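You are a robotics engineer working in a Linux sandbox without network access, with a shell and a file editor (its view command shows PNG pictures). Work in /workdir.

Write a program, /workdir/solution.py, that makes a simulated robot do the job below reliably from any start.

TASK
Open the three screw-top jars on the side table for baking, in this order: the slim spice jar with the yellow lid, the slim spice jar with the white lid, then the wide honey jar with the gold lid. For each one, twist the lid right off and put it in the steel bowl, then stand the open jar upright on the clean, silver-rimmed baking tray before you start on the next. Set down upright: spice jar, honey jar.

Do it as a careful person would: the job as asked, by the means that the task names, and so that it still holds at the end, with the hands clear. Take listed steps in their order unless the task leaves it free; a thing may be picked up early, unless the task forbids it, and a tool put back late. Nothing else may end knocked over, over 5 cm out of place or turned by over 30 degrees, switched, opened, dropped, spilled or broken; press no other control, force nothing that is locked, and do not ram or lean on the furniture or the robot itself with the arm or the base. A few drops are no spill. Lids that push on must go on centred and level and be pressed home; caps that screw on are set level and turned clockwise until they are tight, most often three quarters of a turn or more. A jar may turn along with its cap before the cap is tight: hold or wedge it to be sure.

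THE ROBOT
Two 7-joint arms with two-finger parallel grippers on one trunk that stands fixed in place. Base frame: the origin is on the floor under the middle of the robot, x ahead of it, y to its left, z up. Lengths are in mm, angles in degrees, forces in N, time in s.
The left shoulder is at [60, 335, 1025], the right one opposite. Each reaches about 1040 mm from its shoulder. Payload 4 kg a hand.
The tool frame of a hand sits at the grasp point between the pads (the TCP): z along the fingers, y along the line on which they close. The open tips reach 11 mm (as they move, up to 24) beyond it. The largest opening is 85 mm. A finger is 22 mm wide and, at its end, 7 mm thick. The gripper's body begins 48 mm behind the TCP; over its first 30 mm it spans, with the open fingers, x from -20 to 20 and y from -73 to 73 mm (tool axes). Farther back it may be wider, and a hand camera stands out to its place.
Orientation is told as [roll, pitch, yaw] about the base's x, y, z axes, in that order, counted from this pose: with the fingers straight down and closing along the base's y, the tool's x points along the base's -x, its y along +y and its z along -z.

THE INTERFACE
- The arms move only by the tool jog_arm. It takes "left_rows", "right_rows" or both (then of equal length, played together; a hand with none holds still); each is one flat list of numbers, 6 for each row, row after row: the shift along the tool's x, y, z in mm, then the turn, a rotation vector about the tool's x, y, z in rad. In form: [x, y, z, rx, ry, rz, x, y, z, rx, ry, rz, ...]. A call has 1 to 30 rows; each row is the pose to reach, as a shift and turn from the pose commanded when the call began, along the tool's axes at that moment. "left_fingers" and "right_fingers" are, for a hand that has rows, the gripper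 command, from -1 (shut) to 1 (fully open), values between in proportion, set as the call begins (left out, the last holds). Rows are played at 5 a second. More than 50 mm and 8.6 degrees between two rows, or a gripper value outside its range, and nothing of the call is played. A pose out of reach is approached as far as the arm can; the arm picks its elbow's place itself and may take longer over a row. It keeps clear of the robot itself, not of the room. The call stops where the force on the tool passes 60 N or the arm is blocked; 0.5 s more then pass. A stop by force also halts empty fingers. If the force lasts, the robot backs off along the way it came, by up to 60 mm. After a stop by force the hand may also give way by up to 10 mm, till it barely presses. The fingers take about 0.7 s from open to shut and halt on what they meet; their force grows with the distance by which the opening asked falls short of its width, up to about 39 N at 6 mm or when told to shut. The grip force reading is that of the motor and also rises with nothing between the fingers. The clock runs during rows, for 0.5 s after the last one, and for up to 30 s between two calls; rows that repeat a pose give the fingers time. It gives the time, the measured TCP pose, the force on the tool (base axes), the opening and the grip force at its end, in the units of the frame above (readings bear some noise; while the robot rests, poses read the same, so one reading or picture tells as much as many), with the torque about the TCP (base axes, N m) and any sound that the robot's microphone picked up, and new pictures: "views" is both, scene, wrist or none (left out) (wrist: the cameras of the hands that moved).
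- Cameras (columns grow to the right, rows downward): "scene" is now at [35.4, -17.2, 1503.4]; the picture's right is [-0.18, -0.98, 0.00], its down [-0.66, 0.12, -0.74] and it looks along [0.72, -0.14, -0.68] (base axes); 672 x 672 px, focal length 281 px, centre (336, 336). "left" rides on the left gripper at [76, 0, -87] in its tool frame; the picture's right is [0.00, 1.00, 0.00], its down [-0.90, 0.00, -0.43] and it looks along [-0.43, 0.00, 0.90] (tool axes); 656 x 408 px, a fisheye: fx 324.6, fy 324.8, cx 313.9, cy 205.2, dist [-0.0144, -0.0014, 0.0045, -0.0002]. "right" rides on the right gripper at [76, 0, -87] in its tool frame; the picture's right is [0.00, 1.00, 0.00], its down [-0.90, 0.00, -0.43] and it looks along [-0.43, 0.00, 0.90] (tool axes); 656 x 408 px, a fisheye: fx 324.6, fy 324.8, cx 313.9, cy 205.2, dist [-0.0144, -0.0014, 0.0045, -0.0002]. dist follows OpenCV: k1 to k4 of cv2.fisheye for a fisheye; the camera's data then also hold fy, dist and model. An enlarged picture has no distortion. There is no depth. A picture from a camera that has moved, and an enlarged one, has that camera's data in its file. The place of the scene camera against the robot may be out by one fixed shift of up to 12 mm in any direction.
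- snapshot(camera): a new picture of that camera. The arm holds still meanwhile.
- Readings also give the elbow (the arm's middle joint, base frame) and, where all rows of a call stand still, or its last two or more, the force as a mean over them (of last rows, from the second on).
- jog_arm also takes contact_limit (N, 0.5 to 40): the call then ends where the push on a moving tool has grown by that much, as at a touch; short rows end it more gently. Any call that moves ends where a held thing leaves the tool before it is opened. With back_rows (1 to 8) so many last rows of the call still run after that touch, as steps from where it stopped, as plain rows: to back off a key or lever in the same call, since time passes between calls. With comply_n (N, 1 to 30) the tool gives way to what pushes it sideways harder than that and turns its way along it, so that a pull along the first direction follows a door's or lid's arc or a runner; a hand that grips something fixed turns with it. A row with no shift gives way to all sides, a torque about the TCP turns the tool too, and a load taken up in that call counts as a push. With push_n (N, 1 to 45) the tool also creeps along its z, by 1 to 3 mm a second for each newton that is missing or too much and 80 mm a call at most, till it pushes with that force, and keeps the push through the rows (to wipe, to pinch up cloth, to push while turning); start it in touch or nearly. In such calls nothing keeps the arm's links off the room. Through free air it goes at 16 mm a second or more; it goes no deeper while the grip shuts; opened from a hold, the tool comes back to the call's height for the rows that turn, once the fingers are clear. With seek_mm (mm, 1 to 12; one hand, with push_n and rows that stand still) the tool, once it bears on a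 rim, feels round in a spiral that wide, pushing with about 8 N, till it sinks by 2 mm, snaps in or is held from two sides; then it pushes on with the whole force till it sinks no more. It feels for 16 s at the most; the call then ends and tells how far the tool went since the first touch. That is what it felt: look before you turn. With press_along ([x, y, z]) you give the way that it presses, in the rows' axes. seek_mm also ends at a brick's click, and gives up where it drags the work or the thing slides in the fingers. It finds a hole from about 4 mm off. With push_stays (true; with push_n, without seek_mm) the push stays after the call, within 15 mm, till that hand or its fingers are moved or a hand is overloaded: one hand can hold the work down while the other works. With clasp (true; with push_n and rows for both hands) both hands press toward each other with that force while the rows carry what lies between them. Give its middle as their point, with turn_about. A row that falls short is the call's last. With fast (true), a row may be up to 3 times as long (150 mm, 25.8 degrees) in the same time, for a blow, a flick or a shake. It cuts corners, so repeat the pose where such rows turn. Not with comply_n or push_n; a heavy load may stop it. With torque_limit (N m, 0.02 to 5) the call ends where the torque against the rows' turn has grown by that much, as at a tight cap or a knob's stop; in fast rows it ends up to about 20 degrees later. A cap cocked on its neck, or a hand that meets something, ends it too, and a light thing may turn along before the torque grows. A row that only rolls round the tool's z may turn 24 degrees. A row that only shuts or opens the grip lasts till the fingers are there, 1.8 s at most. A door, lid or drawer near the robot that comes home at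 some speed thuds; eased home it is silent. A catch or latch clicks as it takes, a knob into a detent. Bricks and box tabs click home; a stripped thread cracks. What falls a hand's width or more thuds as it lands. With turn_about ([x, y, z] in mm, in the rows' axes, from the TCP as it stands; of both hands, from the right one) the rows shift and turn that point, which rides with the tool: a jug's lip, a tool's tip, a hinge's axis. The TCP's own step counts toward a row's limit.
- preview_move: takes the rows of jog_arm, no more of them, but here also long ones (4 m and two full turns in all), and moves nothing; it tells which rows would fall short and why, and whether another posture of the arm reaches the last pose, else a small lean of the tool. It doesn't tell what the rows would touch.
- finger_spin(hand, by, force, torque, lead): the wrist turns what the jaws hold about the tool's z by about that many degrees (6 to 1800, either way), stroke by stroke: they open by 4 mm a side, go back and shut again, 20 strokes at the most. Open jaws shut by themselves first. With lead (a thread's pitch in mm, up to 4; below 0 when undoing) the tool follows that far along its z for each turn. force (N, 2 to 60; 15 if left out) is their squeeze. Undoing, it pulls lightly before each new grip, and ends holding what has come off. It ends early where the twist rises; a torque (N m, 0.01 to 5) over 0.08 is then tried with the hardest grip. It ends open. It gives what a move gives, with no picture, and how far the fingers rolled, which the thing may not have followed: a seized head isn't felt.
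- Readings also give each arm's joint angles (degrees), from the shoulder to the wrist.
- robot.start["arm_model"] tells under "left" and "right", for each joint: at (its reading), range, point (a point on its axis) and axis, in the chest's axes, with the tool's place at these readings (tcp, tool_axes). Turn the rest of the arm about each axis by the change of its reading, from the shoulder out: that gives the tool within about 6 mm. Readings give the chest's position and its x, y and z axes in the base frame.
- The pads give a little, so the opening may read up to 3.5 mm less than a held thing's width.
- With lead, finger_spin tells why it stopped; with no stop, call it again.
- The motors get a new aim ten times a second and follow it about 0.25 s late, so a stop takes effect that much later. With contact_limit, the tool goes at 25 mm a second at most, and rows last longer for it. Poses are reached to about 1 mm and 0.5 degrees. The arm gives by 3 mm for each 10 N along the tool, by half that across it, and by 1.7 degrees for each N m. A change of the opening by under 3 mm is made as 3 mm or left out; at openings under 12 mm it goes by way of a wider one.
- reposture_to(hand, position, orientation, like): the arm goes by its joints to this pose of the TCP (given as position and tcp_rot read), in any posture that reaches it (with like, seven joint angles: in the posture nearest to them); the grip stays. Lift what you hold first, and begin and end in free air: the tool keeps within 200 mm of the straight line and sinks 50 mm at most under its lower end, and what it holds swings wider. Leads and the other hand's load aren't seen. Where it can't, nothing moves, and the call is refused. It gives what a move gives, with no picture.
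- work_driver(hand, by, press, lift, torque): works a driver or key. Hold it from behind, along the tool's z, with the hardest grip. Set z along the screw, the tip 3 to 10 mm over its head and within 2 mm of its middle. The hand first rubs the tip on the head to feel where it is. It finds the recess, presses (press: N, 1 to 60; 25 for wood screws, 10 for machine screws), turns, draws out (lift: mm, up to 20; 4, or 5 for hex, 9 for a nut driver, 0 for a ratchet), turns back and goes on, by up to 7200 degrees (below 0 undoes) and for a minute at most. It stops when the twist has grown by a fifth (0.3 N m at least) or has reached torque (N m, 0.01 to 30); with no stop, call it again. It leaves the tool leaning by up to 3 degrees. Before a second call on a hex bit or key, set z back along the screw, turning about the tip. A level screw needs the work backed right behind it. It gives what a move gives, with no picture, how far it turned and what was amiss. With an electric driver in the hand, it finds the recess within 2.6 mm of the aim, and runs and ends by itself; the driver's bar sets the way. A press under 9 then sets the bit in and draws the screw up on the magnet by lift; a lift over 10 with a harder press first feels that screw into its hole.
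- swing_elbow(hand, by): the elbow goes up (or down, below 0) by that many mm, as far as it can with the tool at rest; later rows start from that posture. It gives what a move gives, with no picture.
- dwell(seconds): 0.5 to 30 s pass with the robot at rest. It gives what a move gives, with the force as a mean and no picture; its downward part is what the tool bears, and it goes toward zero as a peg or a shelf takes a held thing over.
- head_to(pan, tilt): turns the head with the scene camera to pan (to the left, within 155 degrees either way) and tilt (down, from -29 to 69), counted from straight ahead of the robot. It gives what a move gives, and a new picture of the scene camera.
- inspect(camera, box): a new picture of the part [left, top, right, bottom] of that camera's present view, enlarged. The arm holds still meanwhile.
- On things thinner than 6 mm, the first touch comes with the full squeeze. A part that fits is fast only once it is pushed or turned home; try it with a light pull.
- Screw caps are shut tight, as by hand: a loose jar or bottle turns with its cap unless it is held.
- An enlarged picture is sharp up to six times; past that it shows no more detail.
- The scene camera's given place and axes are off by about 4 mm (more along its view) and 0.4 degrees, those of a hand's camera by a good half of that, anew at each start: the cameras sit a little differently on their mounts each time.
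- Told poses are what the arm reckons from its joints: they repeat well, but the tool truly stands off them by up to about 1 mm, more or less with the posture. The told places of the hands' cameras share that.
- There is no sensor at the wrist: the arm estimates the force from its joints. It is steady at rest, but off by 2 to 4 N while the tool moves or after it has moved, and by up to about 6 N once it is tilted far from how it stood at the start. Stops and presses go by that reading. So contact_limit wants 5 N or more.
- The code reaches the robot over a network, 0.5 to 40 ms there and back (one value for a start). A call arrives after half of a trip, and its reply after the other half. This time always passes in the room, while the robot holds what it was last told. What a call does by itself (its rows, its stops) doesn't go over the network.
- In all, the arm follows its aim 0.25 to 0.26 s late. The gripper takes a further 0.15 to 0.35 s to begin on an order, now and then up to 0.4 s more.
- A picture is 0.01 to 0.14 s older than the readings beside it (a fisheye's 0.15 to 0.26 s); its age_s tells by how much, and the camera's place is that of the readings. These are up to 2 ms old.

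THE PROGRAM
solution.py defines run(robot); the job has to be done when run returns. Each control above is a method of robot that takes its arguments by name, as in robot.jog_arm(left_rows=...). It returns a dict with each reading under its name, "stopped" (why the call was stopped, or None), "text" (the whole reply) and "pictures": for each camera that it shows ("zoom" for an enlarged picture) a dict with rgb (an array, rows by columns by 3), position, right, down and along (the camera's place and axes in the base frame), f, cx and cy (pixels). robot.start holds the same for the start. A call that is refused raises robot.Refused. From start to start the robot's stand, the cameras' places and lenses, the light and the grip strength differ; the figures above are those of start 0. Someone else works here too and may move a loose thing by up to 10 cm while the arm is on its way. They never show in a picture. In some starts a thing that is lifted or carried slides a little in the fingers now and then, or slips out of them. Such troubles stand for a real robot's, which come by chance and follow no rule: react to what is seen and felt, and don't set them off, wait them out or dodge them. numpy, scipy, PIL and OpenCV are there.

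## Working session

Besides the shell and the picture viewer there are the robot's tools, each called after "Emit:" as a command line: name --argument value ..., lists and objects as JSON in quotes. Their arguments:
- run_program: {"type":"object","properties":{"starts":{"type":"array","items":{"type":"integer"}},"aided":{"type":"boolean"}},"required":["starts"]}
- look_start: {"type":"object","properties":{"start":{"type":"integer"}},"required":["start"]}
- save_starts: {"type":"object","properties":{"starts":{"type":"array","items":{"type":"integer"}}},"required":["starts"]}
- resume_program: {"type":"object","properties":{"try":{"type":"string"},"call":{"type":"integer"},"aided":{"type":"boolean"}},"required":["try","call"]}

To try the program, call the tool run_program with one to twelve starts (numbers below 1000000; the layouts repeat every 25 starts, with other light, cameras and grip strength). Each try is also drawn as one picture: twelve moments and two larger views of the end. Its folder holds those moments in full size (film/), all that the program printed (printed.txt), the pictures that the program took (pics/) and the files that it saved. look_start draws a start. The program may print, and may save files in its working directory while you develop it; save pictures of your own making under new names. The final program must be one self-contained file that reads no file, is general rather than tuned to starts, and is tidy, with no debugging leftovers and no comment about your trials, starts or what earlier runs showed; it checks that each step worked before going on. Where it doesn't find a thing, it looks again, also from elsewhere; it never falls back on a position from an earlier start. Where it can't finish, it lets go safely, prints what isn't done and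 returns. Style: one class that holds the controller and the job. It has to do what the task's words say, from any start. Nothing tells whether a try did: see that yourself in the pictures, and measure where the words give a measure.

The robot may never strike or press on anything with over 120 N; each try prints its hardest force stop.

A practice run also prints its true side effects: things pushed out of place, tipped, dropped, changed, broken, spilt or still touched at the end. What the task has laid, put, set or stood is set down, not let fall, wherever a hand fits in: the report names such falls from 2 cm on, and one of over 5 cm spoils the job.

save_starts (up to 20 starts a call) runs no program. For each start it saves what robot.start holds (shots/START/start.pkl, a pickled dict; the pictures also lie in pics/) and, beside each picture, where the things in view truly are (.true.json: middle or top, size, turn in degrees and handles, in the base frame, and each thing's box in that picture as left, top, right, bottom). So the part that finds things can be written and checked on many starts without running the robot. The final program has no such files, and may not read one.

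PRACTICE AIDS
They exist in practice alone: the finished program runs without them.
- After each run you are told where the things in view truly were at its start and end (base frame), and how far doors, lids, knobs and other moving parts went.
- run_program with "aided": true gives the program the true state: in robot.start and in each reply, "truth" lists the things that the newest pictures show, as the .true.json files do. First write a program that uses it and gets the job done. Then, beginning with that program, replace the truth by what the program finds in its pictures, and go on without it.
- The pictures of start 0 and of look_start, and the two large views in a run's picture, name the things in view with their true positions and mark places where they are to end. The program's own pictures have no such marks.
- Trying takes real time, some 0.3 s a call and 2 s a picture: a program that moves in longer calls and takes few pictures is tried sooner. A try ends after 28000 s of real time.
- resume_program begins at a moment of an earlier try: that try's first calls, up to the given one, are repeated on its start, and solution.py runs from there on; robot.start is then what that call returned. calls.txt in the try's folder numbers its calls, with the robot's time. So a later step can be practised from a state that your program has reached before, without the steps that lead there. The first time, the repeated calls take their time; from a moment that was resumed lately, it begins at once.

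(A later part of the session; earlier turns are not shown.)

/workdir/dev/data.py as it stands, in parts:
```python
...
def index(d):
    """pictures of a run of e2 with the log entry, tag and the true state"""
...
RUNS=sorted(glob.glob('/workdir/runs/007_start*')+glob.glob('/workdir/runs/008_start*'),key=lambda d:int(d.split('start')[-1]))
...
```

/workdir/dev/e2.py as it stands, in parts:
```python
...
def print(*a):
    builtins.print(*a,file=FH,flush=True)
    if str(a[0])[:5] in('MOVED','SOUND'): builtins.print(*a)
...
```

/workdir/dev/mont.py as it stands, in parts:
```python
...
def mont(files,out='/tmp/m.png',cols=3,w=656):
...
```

View /tmp/m.png

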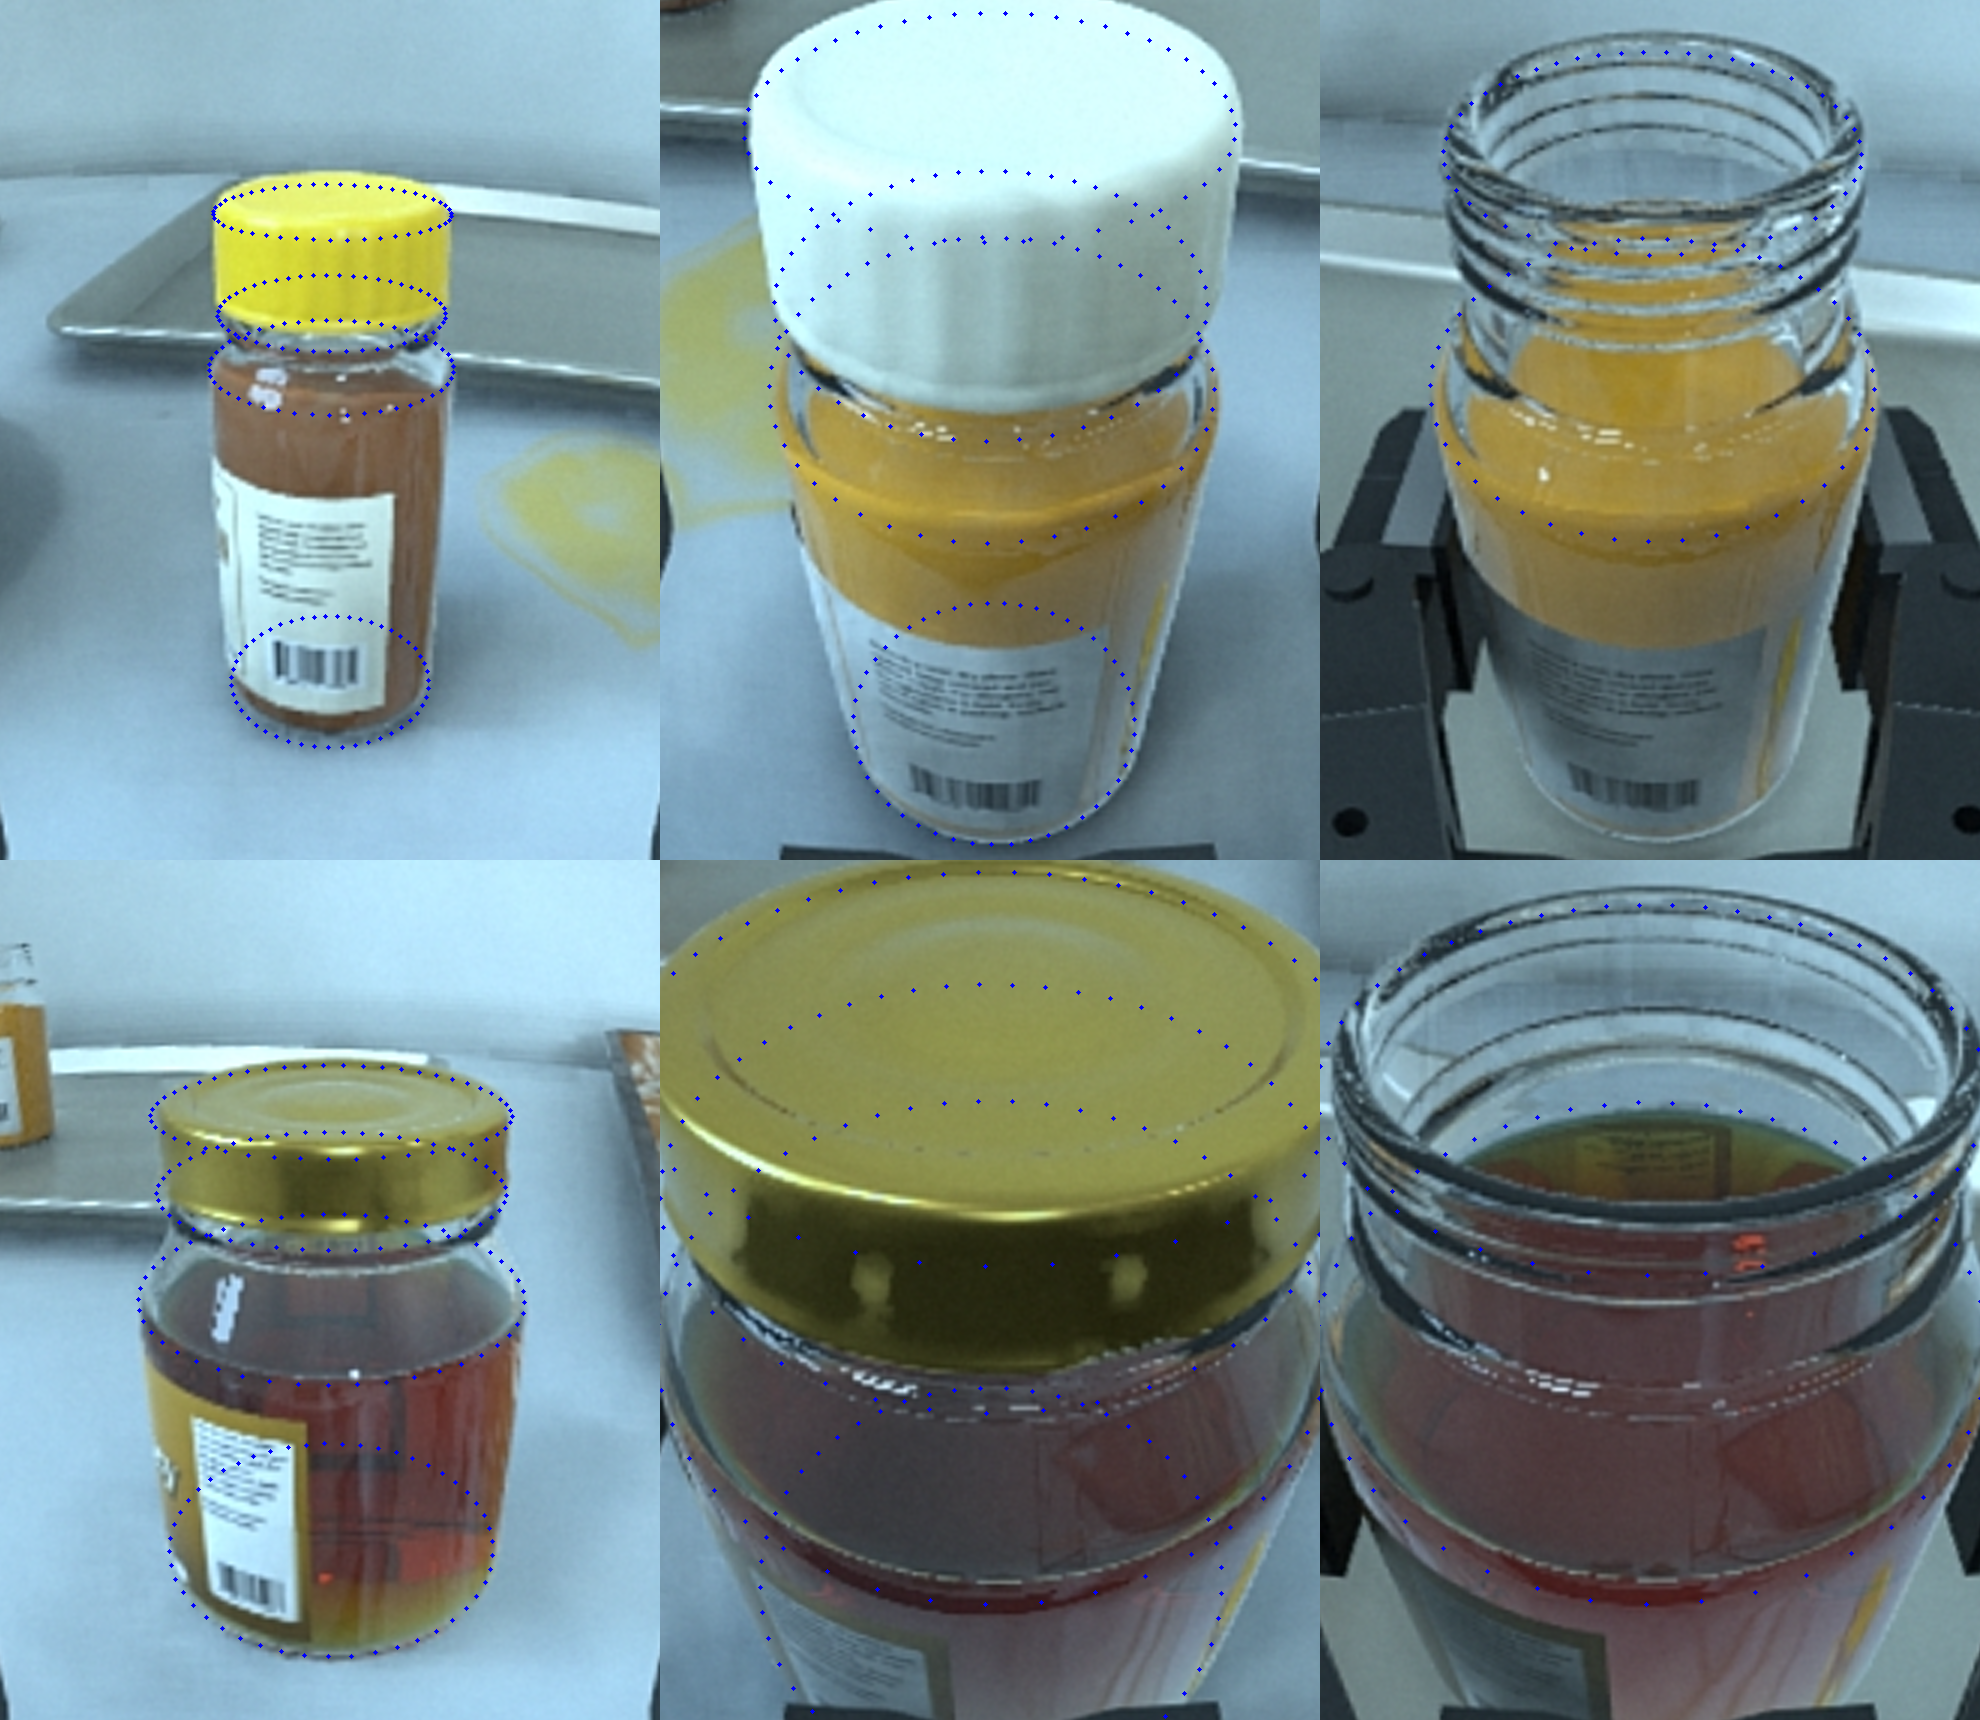

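```bash
cd /workdir; ls; ls dev runs; cat dev/base.py; cat dev/e2.py
```

```text
dev
pics
runs
shots
solution.py
start0
dev:
base.py
data.py
e1.py
e2.py
kin.py
mont.py
ov.py
slides.py

runs:
002_start0
003_start0
004_start0
005_start0
006_start0
007_start1
007_start2
007_start3
007_start4
007_start5
007_start6
008_start10
008_start11
008_start12
008_start13
008_start14
008_start15
008_start16
008_start17
008_start18
008_start7
008_start8
008_start9
import numpy as np, cv2
from scipy.spatial.transform import Rotation as Ro
np.set_printoptions(precision=1,suppress=True,linewidth=200)
R0=np.diag([-1.,1,-1])
def rot(rpy): return Ro.from_euler('xyz',rpy,degrees=True).as_matrix()@R0
def rpy(R): return Ro.from_matrix(R@R0).as_euler('xyz',degrees=True)
def side(yaw,tilt):
    y,t=np.radians([yaw,tilt]); z=np.array([np.cos(y)*np.cos(t),np.sin(y)*np.cos(t),-np.sin(t)])
    x=np.array([np.cos(y)*np.sin(t),np.sin(y)*np.sin(t),np.cos(t)])
    return np.c_[x,np.cross(z,x),z]
def down(yaw): return rot([0,0,yaw])
class B:
    q=False
    def __init__(s,robot):
        s.r=robot; s.st=dict(robot.start); s.aim={h:s.pose(h) for h in ('left','right')}
    def call(s,name,**k):
        o=getattr(s.r,name)(**k); s.st.update(o)
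        if 'hand' in k: s.aim[k['hand']]=s.pose(k['hand'])
        return o
    def pose(s,h): return np.array(s.st[h+'_position'],float),rot(s.st[h+'_tcp_rot'])
    def show(s,h,tag=''):
        t=s.st
        print(f"{tag:6s} t={t['time_s']:.1f} {h} p={t[h+'_position']} r={t[h+'_tcp_rot']} F={t[h+'_contact_force']} T={t[h+'_torque']} w={t[h+'_width']} ff={t[h+'_finger_force']}{(' q='+str(np.round(t[h+'_joint angles']))+' el='+str(np.round(t[h+'_elbow']))) if s.q else ''} stop={t['stopped']}")
    def move(s,h,p=None,R=None,step=35,turn=7.5,fingers=None,hold=0,tag='',free=True,**k):
        p0,Ra=s.pose(h) if free else s.aim[h]
        p=p0 if p is None else np.array(p,float); R=Ra if R is None else R
        d=Ra.T@(p-p0); v=Ro.from_matrix(Ra.T@R).as_rotvec()
        n=max(1,int(np.ceil(max(np.linalg.norm(d)/step,np.degrees(np.linalg.norm(v))/turn))))
        m=min(n,30-hold)
        rows=[np.r_[d,v]*(i+1)/n for i in range(m)]; rows+= [rows[-1]]*hold
        a={h+'_rows':[float(x) for x in np.ravel(rows)]}
        if fingers is not None: a[h+'_fingers']=fingers
        o=s.call('jog_arm',**a,**k); s.show(h,tag)
        s.aim[h]=s.pose(h) if o['stopped'] or m<n else (p,R)
        if m<n and not o['stopped']: return s.move(h,p,R,step,turn,None,hold,tag,free,**k)
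        return o
    def grip(s,h,w,tag='grip',n=1):
        o=s.call('jog_arm',**{h+'_rows':[0.]*6*n,h+'_fingers':float(np.clip(w/42.5-1,-1,1))}); s.show(h,tag); return o
    def zoom(s,p,half=60):
        c=s.cam
        v=np.array(p)-c['position']; z=v@c['along']; u=c['cx']+c['f']*(v@c['right'])/z; w=c['cy']+c['f']*(v@c['down'])/z
        return s.call('inspect',camera='scene',box=[int(u-half),int(w-half),int(u+half),int(w+half)])
import json,builtins
FH=open('out.txt','w')
def print(*a):
    builtins.print(*a,file=FH,flush=True)
    if str(a[0])[:5] in('MOVED','SOUND'): builtins.print(*a)
class Halt(Exception): pass
def reach(w): return 11+np.sqrt(57.15**2-(w/2-4.9)**2)-43
class B2(B):
    log=[]
    def call(s,name,**k):
        o=B.call(s,name,**k)
        s.log.append(dict(n=len(s.log)+1,name=name,t=o.get('time_s',s.st['time_s']),cams={c:list(map(float,p['position'])) for c,p in o['pictures'].items()},truth=o.get('truth'),stopped=o['stopped'],
            st={k:v for k,v in s.st.items() if k.startswith(('left_','right_'))}))
        if 'sound' in o['text']: print('SOUND',[l for l in o['text'].split('\n') if 'sound' in l])
        if o['stopped'] and 'as much as was asked' not in o['stopped']: print('STOP',o['text'])
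        json.dump(s.log,open('log.json','w'))
        if o['stopped'] and 'as much as was asked' not in o['stopped']: builtins.print('STOP',len(s.log),o['stopped']); raise Halt
        return o
def run(robot):
    b=B2(robot)
    try: job(robot,b)
    except Halt:
        b.call('snapshot',camera='left'); b.call('dwell',seconds=3); b.call('snapshot',camera='right'); b.zoom([760,20,720],120)
def job(robot,b):
    W={}
    T=robot.start['truth']
    for n,t in zip(('yellow','white','gold'),sorted([t for t in T if t['name'] in('spice jar','honey jar')],key=lambda t:-t['centre'][1])): W[n]=np.array(t['centre'][:2])
    spot=W['yellow']+[-20,-10]
    done=[]
    def upd(o,tag=''):
        T=o.get('truth',[])
        js=[t for t in T if t['name'] in('spice jar','honey jar') and t['centre'][0]<830]
        for t in js:
            n='gold' if t['name']=='honey jar' else min([n for n in ('yellow','white')],key=lambda n:np.linalg.norm(W[n]-t['centre'][:2])+1e4*(n in done))
            if np.linalg.norm(W[n]-t['centre'][:2])>5: print('MOVED',tag,n,W[n],t['centre'],b.st['time_s'])
            W[n]=np.array(t['centre'][:2])
        for t in T:
            n={'steel bowl':'bowl','baking tray':'tray'}.get(t['name'])
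            if n and (n=='bowl' or 'top' in t):
                p=np.array((t.get('centre') or t['top'])[:2])
                if n in W and np.linalg.norm(W[n]-p)>5: print('MOVED',tag,n,W[n],p,b.st['time_s'])
                W[n]=p
    def tr(o,p): print('    ',[(t['name'],t['centre'],t['yaw'],t['tilt']) for t in o.get('truth',[]) if 'centre' in t and np.linalg.norm(np.array(t['centre'][:2])-p[:2])<60])
    b.call('reposture_to',hand='left',position=[560,400,1000],orientation=[0,0,180],like=[0,35,0,75,0,70,-40]); b.q=True; b.show('left')
    b.call('reposture_to',hand='right',position=[620,-330,900],orientation=[float(x) for x in rpy(side(10,20))],like=[-20,60,-20,130,0,-80,20]); b.show('right')
    o=b.call('head_to',pan=0,tilt=50); b.cam=o['pictures']['scene']; upd(o,'head')
    upd(b.zoom([760,20,720],120),'zoom')
    for k,(n,body,lid,top) in enumerate((('yellow',43,39,793),('white',43,39,793),('gold',70,60,789))):
        yaw=12; R=side(yaw,12); a=np.array([np.cos(np.radians(yaw)),np.sin(np.radians(yaw)),0])
        b.q=True
        upd(b.move('right',np.r_[W[n],850]-110*a,R,step=45,fingers=1,views='wrist',tag='high'),'high')
        upd(b.move('right',np.r_[W[n],740]-90*a,R,views='wrist',tag='pre'),'pre')
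        b.move('right',np.r_[W[n],736]-65*a,R)
        upd(b.move('right',np.r_[W[n],736],R,step=15,views='wrist',tag='at',hold=1),'at')
        b.grip('right',0)
        if np.linalg.norm(W[n]-[60,335])>678:
            b.move('right',np.r_[W[n],751],R,step=10,tag='lift')
            o=b.move('right',np.r_[spot,751],R,step=25,tag='carry',views='wrist'); tr(o,spot)
            b.move('right',np.r_[spot,728],R,step=4,contact_limit=6,tag='set')
            W[n]=spot.copy()
        upd(b.move('left',np.r_[W[n],860],down(180+yaw),step=45,fingers=(lid+20)/42.5-1,views='wrist',tag='over',hold=1),'over')
        b.q=False
        p=np.r_[W[n],778+reach(lid)]
        b.move('left',p+[0,0,25],down(135+yaw))
        b.move('left',p,down(135+yaw),step=8,hold=1)
        for s in range(12):
            b.grip('left',0)
            if b.st['left_width']<lid-5: return
            p1=p+[0,0,1]
            b.move('left',p1,down(225+yaw),tag='turn',hold=1,free=False,turn=8.2); b.show('right')
            z0=b.st['right_position'][2]; F0=b.st['left_contact_force'][2]
            if s>=1:
                o=b.move('left',p1+[0,0,5],down(225+yaw),tag='pull',hold=1,free=False); b.show('right'); tr(o,p1)
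                if b.st['right_position'][2]-z0<0.6 and b.st['left_contact_force'][2]>F0-3.5: break
                b.move('left',p1,down(225+yaw),tag='relax',free=False)
            b.grip('left',lid+14); p=p1
            b.move('left',p,down(135+yaw),tag='back',turn=8.2)
        o=b.move('left',p1+[0,0,30],down(225+yaw),step=6,tag='lift',free=False,contact_limit=12); b.show('right')
        if o['stopped']: return
        upd(b.call('snapshot',camera='right'),'opened')
        b.q=True
        o=b.move('left',np.r_[W['bowl'],860]+[-20,0,0],down(180),views='wrist',tag='bowl'); upd(o,'bowl'); tr(o,W['bowl'])
        off,ly=[((-14,-21.5),270),((-14,21.5),270),((33,0),180)][k]
        ly=180; off=[(-21.5,-12),(21.5,-12),(0,33)][k]; ly=(180,180,90)[k]
        tgt=np.r_[W['bowl']+off,697+3+reach(lid)]
        b.move('left',tgt+[0,0,90],down(ly),turn=8.2)
        b.move('left',tgt+[0,0,25],down(ly))
        b.move('left',tgt-[0,0,5],down(ly),step=4,contact_limit=6,tag='set')
        b.grip('left',lid+9)
        b.move('left',b.pose('left')[0]+[0,0,70],step=20)
        o=b.move('left',np.r_[W['bowl'],900]+[-20,30,0],down(180),views='wrist',turn=8.2); upd(o,'lidin'); tr(o,W['bowl'])
        p=b.pose('right')[0]
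        b.move('right',p+[0,0,42],R,step=10,tag='lift')
        done.append(n)
        t=np.r_[W['tray']+[-20,(100,5,-95)[k]],736+4]
        o=b.move('right',t+[0,0,38],R,step=25,views='wrist',tag='carry'); upd(o,'carry'); tr(o,t)
        b.move('right',t+[0,0,-8],R,step=4,contact_limit=6,tag='set')
        b.grip('right',85)
        b.move('right',b.pose('right')[0]-60*R[:,2]+[0,0,10],step=20)
        upd(b.move('right',b.pose('right')[0]-40*a+[0,0,110],views='wrist'),'left_jar2')
    b.move('right',[620,-330,900],side(10,20),step=45)
    upd(b.zoom([760,20,720],120),'end')
```

```bash
cd /workdir; cat dev/data.py dev/ov.py dev/mont.py dev/kin.py; ls runs/008_start7 runs/008_start7/pics | head -100
```

```text
import json,glob,os,numpy as np,cv2
def load(f):
    p=json.load(open(f[:-4]+'.json')); p={k:(np.array(v) if isinstance(v,list) else v) for k,v in p.items()}
    p['rgb']=cv2.imread(f)[:,:,::-1].copy(); return p
def index(d):
    """pictures of a run of e2 with the log entry, tag and the true state"""
    L=json.load(open(d+'/log.json')); fs=sorted(f for f in glob.glob(d+'/pics/*.png') if '/000_' not in f)
    ent=[(e,c) for e in L for c in e['cams']]
    out=[]
    for f,(e,c) in zip(fs,ent):
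        assert f.endswith(c+'.png'),(f,c)
        out.append(dict(f=f,cam=c,e=e,truth=e['truth']))
    k=-1; tags=[]
    for o in out:
        st=o['e']['st']; z=st['right_position'][2]; held=st['right_finger_force']>20; x=st['right_position'][0]
        if o['cam']!='right' and o['cam']!='left': t=o['cam']
        elif o['cam']=='left': t='bowl' if st['left_finger_force']>20 else ('over' if st['left_position'][2]<880 else 'lidin')
        elif not held: t='high' if z>800 and x<700 else 'away' if z>800 else ('pre' if tags[-1]=='high' else 'at')
        else: t='opened' if st['left_finger_force']>20 else 'carry' if x>800 else 'spot'
        if t=='high': k+=1
        if t=='zoom' and k==2: t='end'
        o['tag']=t; o['k']=k; tags.append(t)
    return out
RUNS=sorted(glob.glob('/workdir/runs/007_start*')+glob.glob('/workdir/runs/008_start*'),key=lambda d:int(d.split('start')[-1]))
def jar_truth(o):
    """true foot of the jar in work"""
    st=o['e']['st']; p=np.array(st['right_position']); name='honey jar' if o['k']==2 else 'spice jar'
    a=np.radians(12); p=p+np.array([np.cos(a),np.sin(a),0])*{'high':110,'pre':90}.get(o['tag'],0)
    t=min([t for t in o['truth'] if t['name']==name],key=lambda t:np.linalg.norm((t['centre']-p)[:2]))
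    return np.array(t['centre'])-[0,0,48 if o['k']==2 else 50],t
def project(pic,P):
    v=(np.asarray(P,float)-pic['position'])@np.c_[pic['right'],pic['down'],pic['along']]
    x,y,z=v[...,0],v[...,1],v[...,2]
    if pic.get('model')=='fisheye':
        r=np.hypot(x,y)+1e-9; t=np.arctan2(r,z); k=pic['dist']; t2=t*t
        s=t*(1+t2*(k[0]+t2*(k[1]+t2*(k[2]+t2*k[3]))))/r
    else: s=1/np.maximum(z,1e-3)
    return np.stack([pic['cx']+pic['f']*x*s,pic['cy']+pic.get('fy',pic['f'])*y*s],-1)
from data import *
I=index(RUNS[1]); print([(o['tag'],o['k']) for o in I])
ims=[]
for tag,k in (('pre',0),('at',1),('carry',1),('pre',2),('at',2),('carry',2)):
    o=[o for o in I if o['tag']==tag and o['k']==k][0]; pic=load(o['f']); foot,t=jar_truth(o)
    S=3; im=cv2.resize(pic['rgb'],None,fx=S,fy=S,interpolation=cv2.INTER_CUBIC)
    a=np.linspace(0,2*np.pi,50)
    rings=[(19.5,103),(19.5,85),(21.5,75),(21.5,2)] if k<2 else [(30,99),(30,85),(35,65),(35,5)]
    if tag=='carry': rings=[(17,100),(21.5,75)] if k<2 else [(28,96),(35,65)]
    for r,z in rings:
        uv=project(pic,foot+np.c_[r*np.cos(a),r*np.sin(a),0*a+z])
        for u in uv: cv2.circle(im,(int((u[0]+.5)*S),int((u[1]+.5)*S)),2,(0,0,255),-1)
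    c=project(pic,foot+[0,0,70])*S; x0=int(c[0]-330); y0=int(np.clip(c[1]-400,0,408*S-860))
    ims.append(im[y0:y0+860,x0:x0+660])
cv2.imwrite('/tmp/m.png',np.vstack([np.hstack(ims[:3]),np.hstack(ims[3:])])[:,:,::-1])
import sys
from PIL import Image, ImageDraw
def mont(files,out='/tmp/m.png',cols=3,w=656):
    ims=[Image.open(f).convert('RGB') for f in files]
    ims=[im.resize((w,int(im.height*w/im.width)),Image.LANCZOS) for im in ims]
    rows=[ims[i:i+cols] for i in range(0,len(ims),cols)]
    H=sum(max(i.height for i in r) for r in rows)
    W=Image.new('RGB',(w*cols,H)); y=0;k=0
    for r in rows:
        for i,im in enumerate(r):
            ImageDraw.Draw(im).text((4,4),files[k].split('/')[-1],fill=(255,0,0)); k+=1
            W.paste(im,(i*w,y))
        y+=max(i.height for i in r)
    W.save(out)
if __name__=='__main__': mont(sys.argv[3:],cols=int(sys.argv[1]),w=int(sys.argv[2]))
import pickle, numpy as np
from scipy.spatial.transform import Rotation as Ro
from scipy.optimize import least_squares
d=pickle.load(open('/workdir/shots/0/start.pkl','rb'))
def fk(h,q):
    m=d['arm_model'][h]; R=np.eye(3); t=np.zeros(3); pts=[]
    for p,a,q0,qi in zip(m['point'],m['axis'],m['at'],q):
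        p=np.array(p); a=np.array(a)/np.linalg.norm(a)
        pts.append(R@p+t)
        r=Ro.from_rotvec(a*np.radians(qi-q0)).as_matrix()
        t=t+R@(p-r@p); R=R@r
    c=np.array(d['chest position'])
    return R@np.array(m['tcp'])+t+c, R@np.array(m['tool_axes']).T, np.array(pts)+c
def side(yaw,tilt):
    y,t=np.radians([yaw,tilt]); z=np.array([np.cos(y)*np.cos(t),np.sin(y)*np.cos(t),-np.sin(t)])
    x=np.array([np.cos(y)*np.sin(t),np.sin(y)*np.sin(t),np.cos(t)])
    return np.c_[x,np.cross(z,x),z]
def ik(h,p,R,q0,w=0.02):
    rg=np.array(d['arm_model'][h]['range'])
    def f(q):
        pp,RR,_=fk(h,q)
        return np.r_[pp-p,300*Ro.from_matrix(RR@R.T).as_rotvec(),w*(q-q0)]
    s=least_squares(f,np.clip(q0,rg[:,0]+1,rg[:,1]-1),bounds=(rg[:,0],rg[:,1]))
    return s.x,np.linalg.norm(s.fun[:6])
if __name__=='__main__':
    np.set_printoptions(precision=0,suppress=True,linewidth=200)
    rng=np.random.default_rng(0)
    for p,yaw,t in [((620,100,730),15,12),((620,-210,730),0,12),((880,100,740),15,12),((880,100,750),20,40),((500,-100,900),10,30)]:
        print(p,yaw,t)
        for q0 in ([-40,38,-83,91,38,85,135],[-40,38,-83,91,38,-60,-45],[0,50,-60,120,100,80,0],[0,50,-60,120,-80,-80,0],[-20,30,0,120,0,-60,-90],[-20,30,0,120,0,-60,90]):
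            q,e=ik('right',np.array(p),side(yaw,t),np.array(q0,float))
            print('  ',q,round(e,2),fk('right',q)[2][3],fk('right',q)[2][5])
runs/008_start7:
calls.txt
film
film.png
log.json
out.txt
pics
printed.txt
solution.py

runs/008_start7/pics:
000_left.json
000_left.png
000_right.json
000_right.png
000_scene.json
000_scene.png
005_scene.json
005_scene.png
006_zoom.json
006_zoom.png
007_right.json
007_right.png
008_right.json
008_right.png
010_right.json
010_right.png
013_left.json
013_left.png
035_right.json
035_right.png
036_left.json
036_left.png
044_left.json
044_left.png
046_right.json
046_right.png
052_right.json
052_right.png
053_right.json
053_right.png
054_right.json
054_right.png
057_right.json
057_right.png
059_left.json
059_left.png
081_right.json
081_right.png
082_left.json
082_left.png
089_left.json
089_left.png
092_right.json
092_right.png
097_right.json
097_right.png
098_right.json
098_right.png
099_right.json
099_right.png
102_right.json
102_right.png
105_right.json
105_right.png
108_left.json
108_left.png
128_right.json
128_right.png
129_left.json
129_left.png
136_left.json
136_left.png
138_right.json
138_right.png
143_right.json
143_right.png
145_zoom.json
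145_zoom.png
```

```bash
cd /workdir; python3 - <<'E'
import sys; sys.path.insert(0,'dev')
from data import *
from mont import mont
fs=[]
for d in RUNS[:6]:
    fs+=[o['f'] for o in index(d) if o['tag']=='zoom'][:1]
mont(fs,cols=3,w=672)
I=index(RUNS[3])
mont([o['f'] for o in I if o['k']==0 and o['cam'] in('left','right')],out='/tmp/m2.png',cols=3,w=656)
print([(o['tag'],o['k']) for o in I])
E
```

```text
[('scene', -1), ('zoom', -1), ('high', 0), ('pre', 0), ('at', 0), ('over', 0), ('opened', 0), ('bowl', 0), ('lidin', 0), ('carry', 0), ('away', 0), ('high', 1), ('pre', 1), ('at', 1), ('over', 1), ('opened', 1), ('bowl', 1), ('lidin', 1), ('carry', 1), ('away', 1), ('high', 2), ('pre', 2), ('at', 2), ('spot', 2), ('over', 2), ('opened', 2), ('bowl', 2), ('lidin', 2), ('carry', 2), ('away', 2), ('end', 2)]
```

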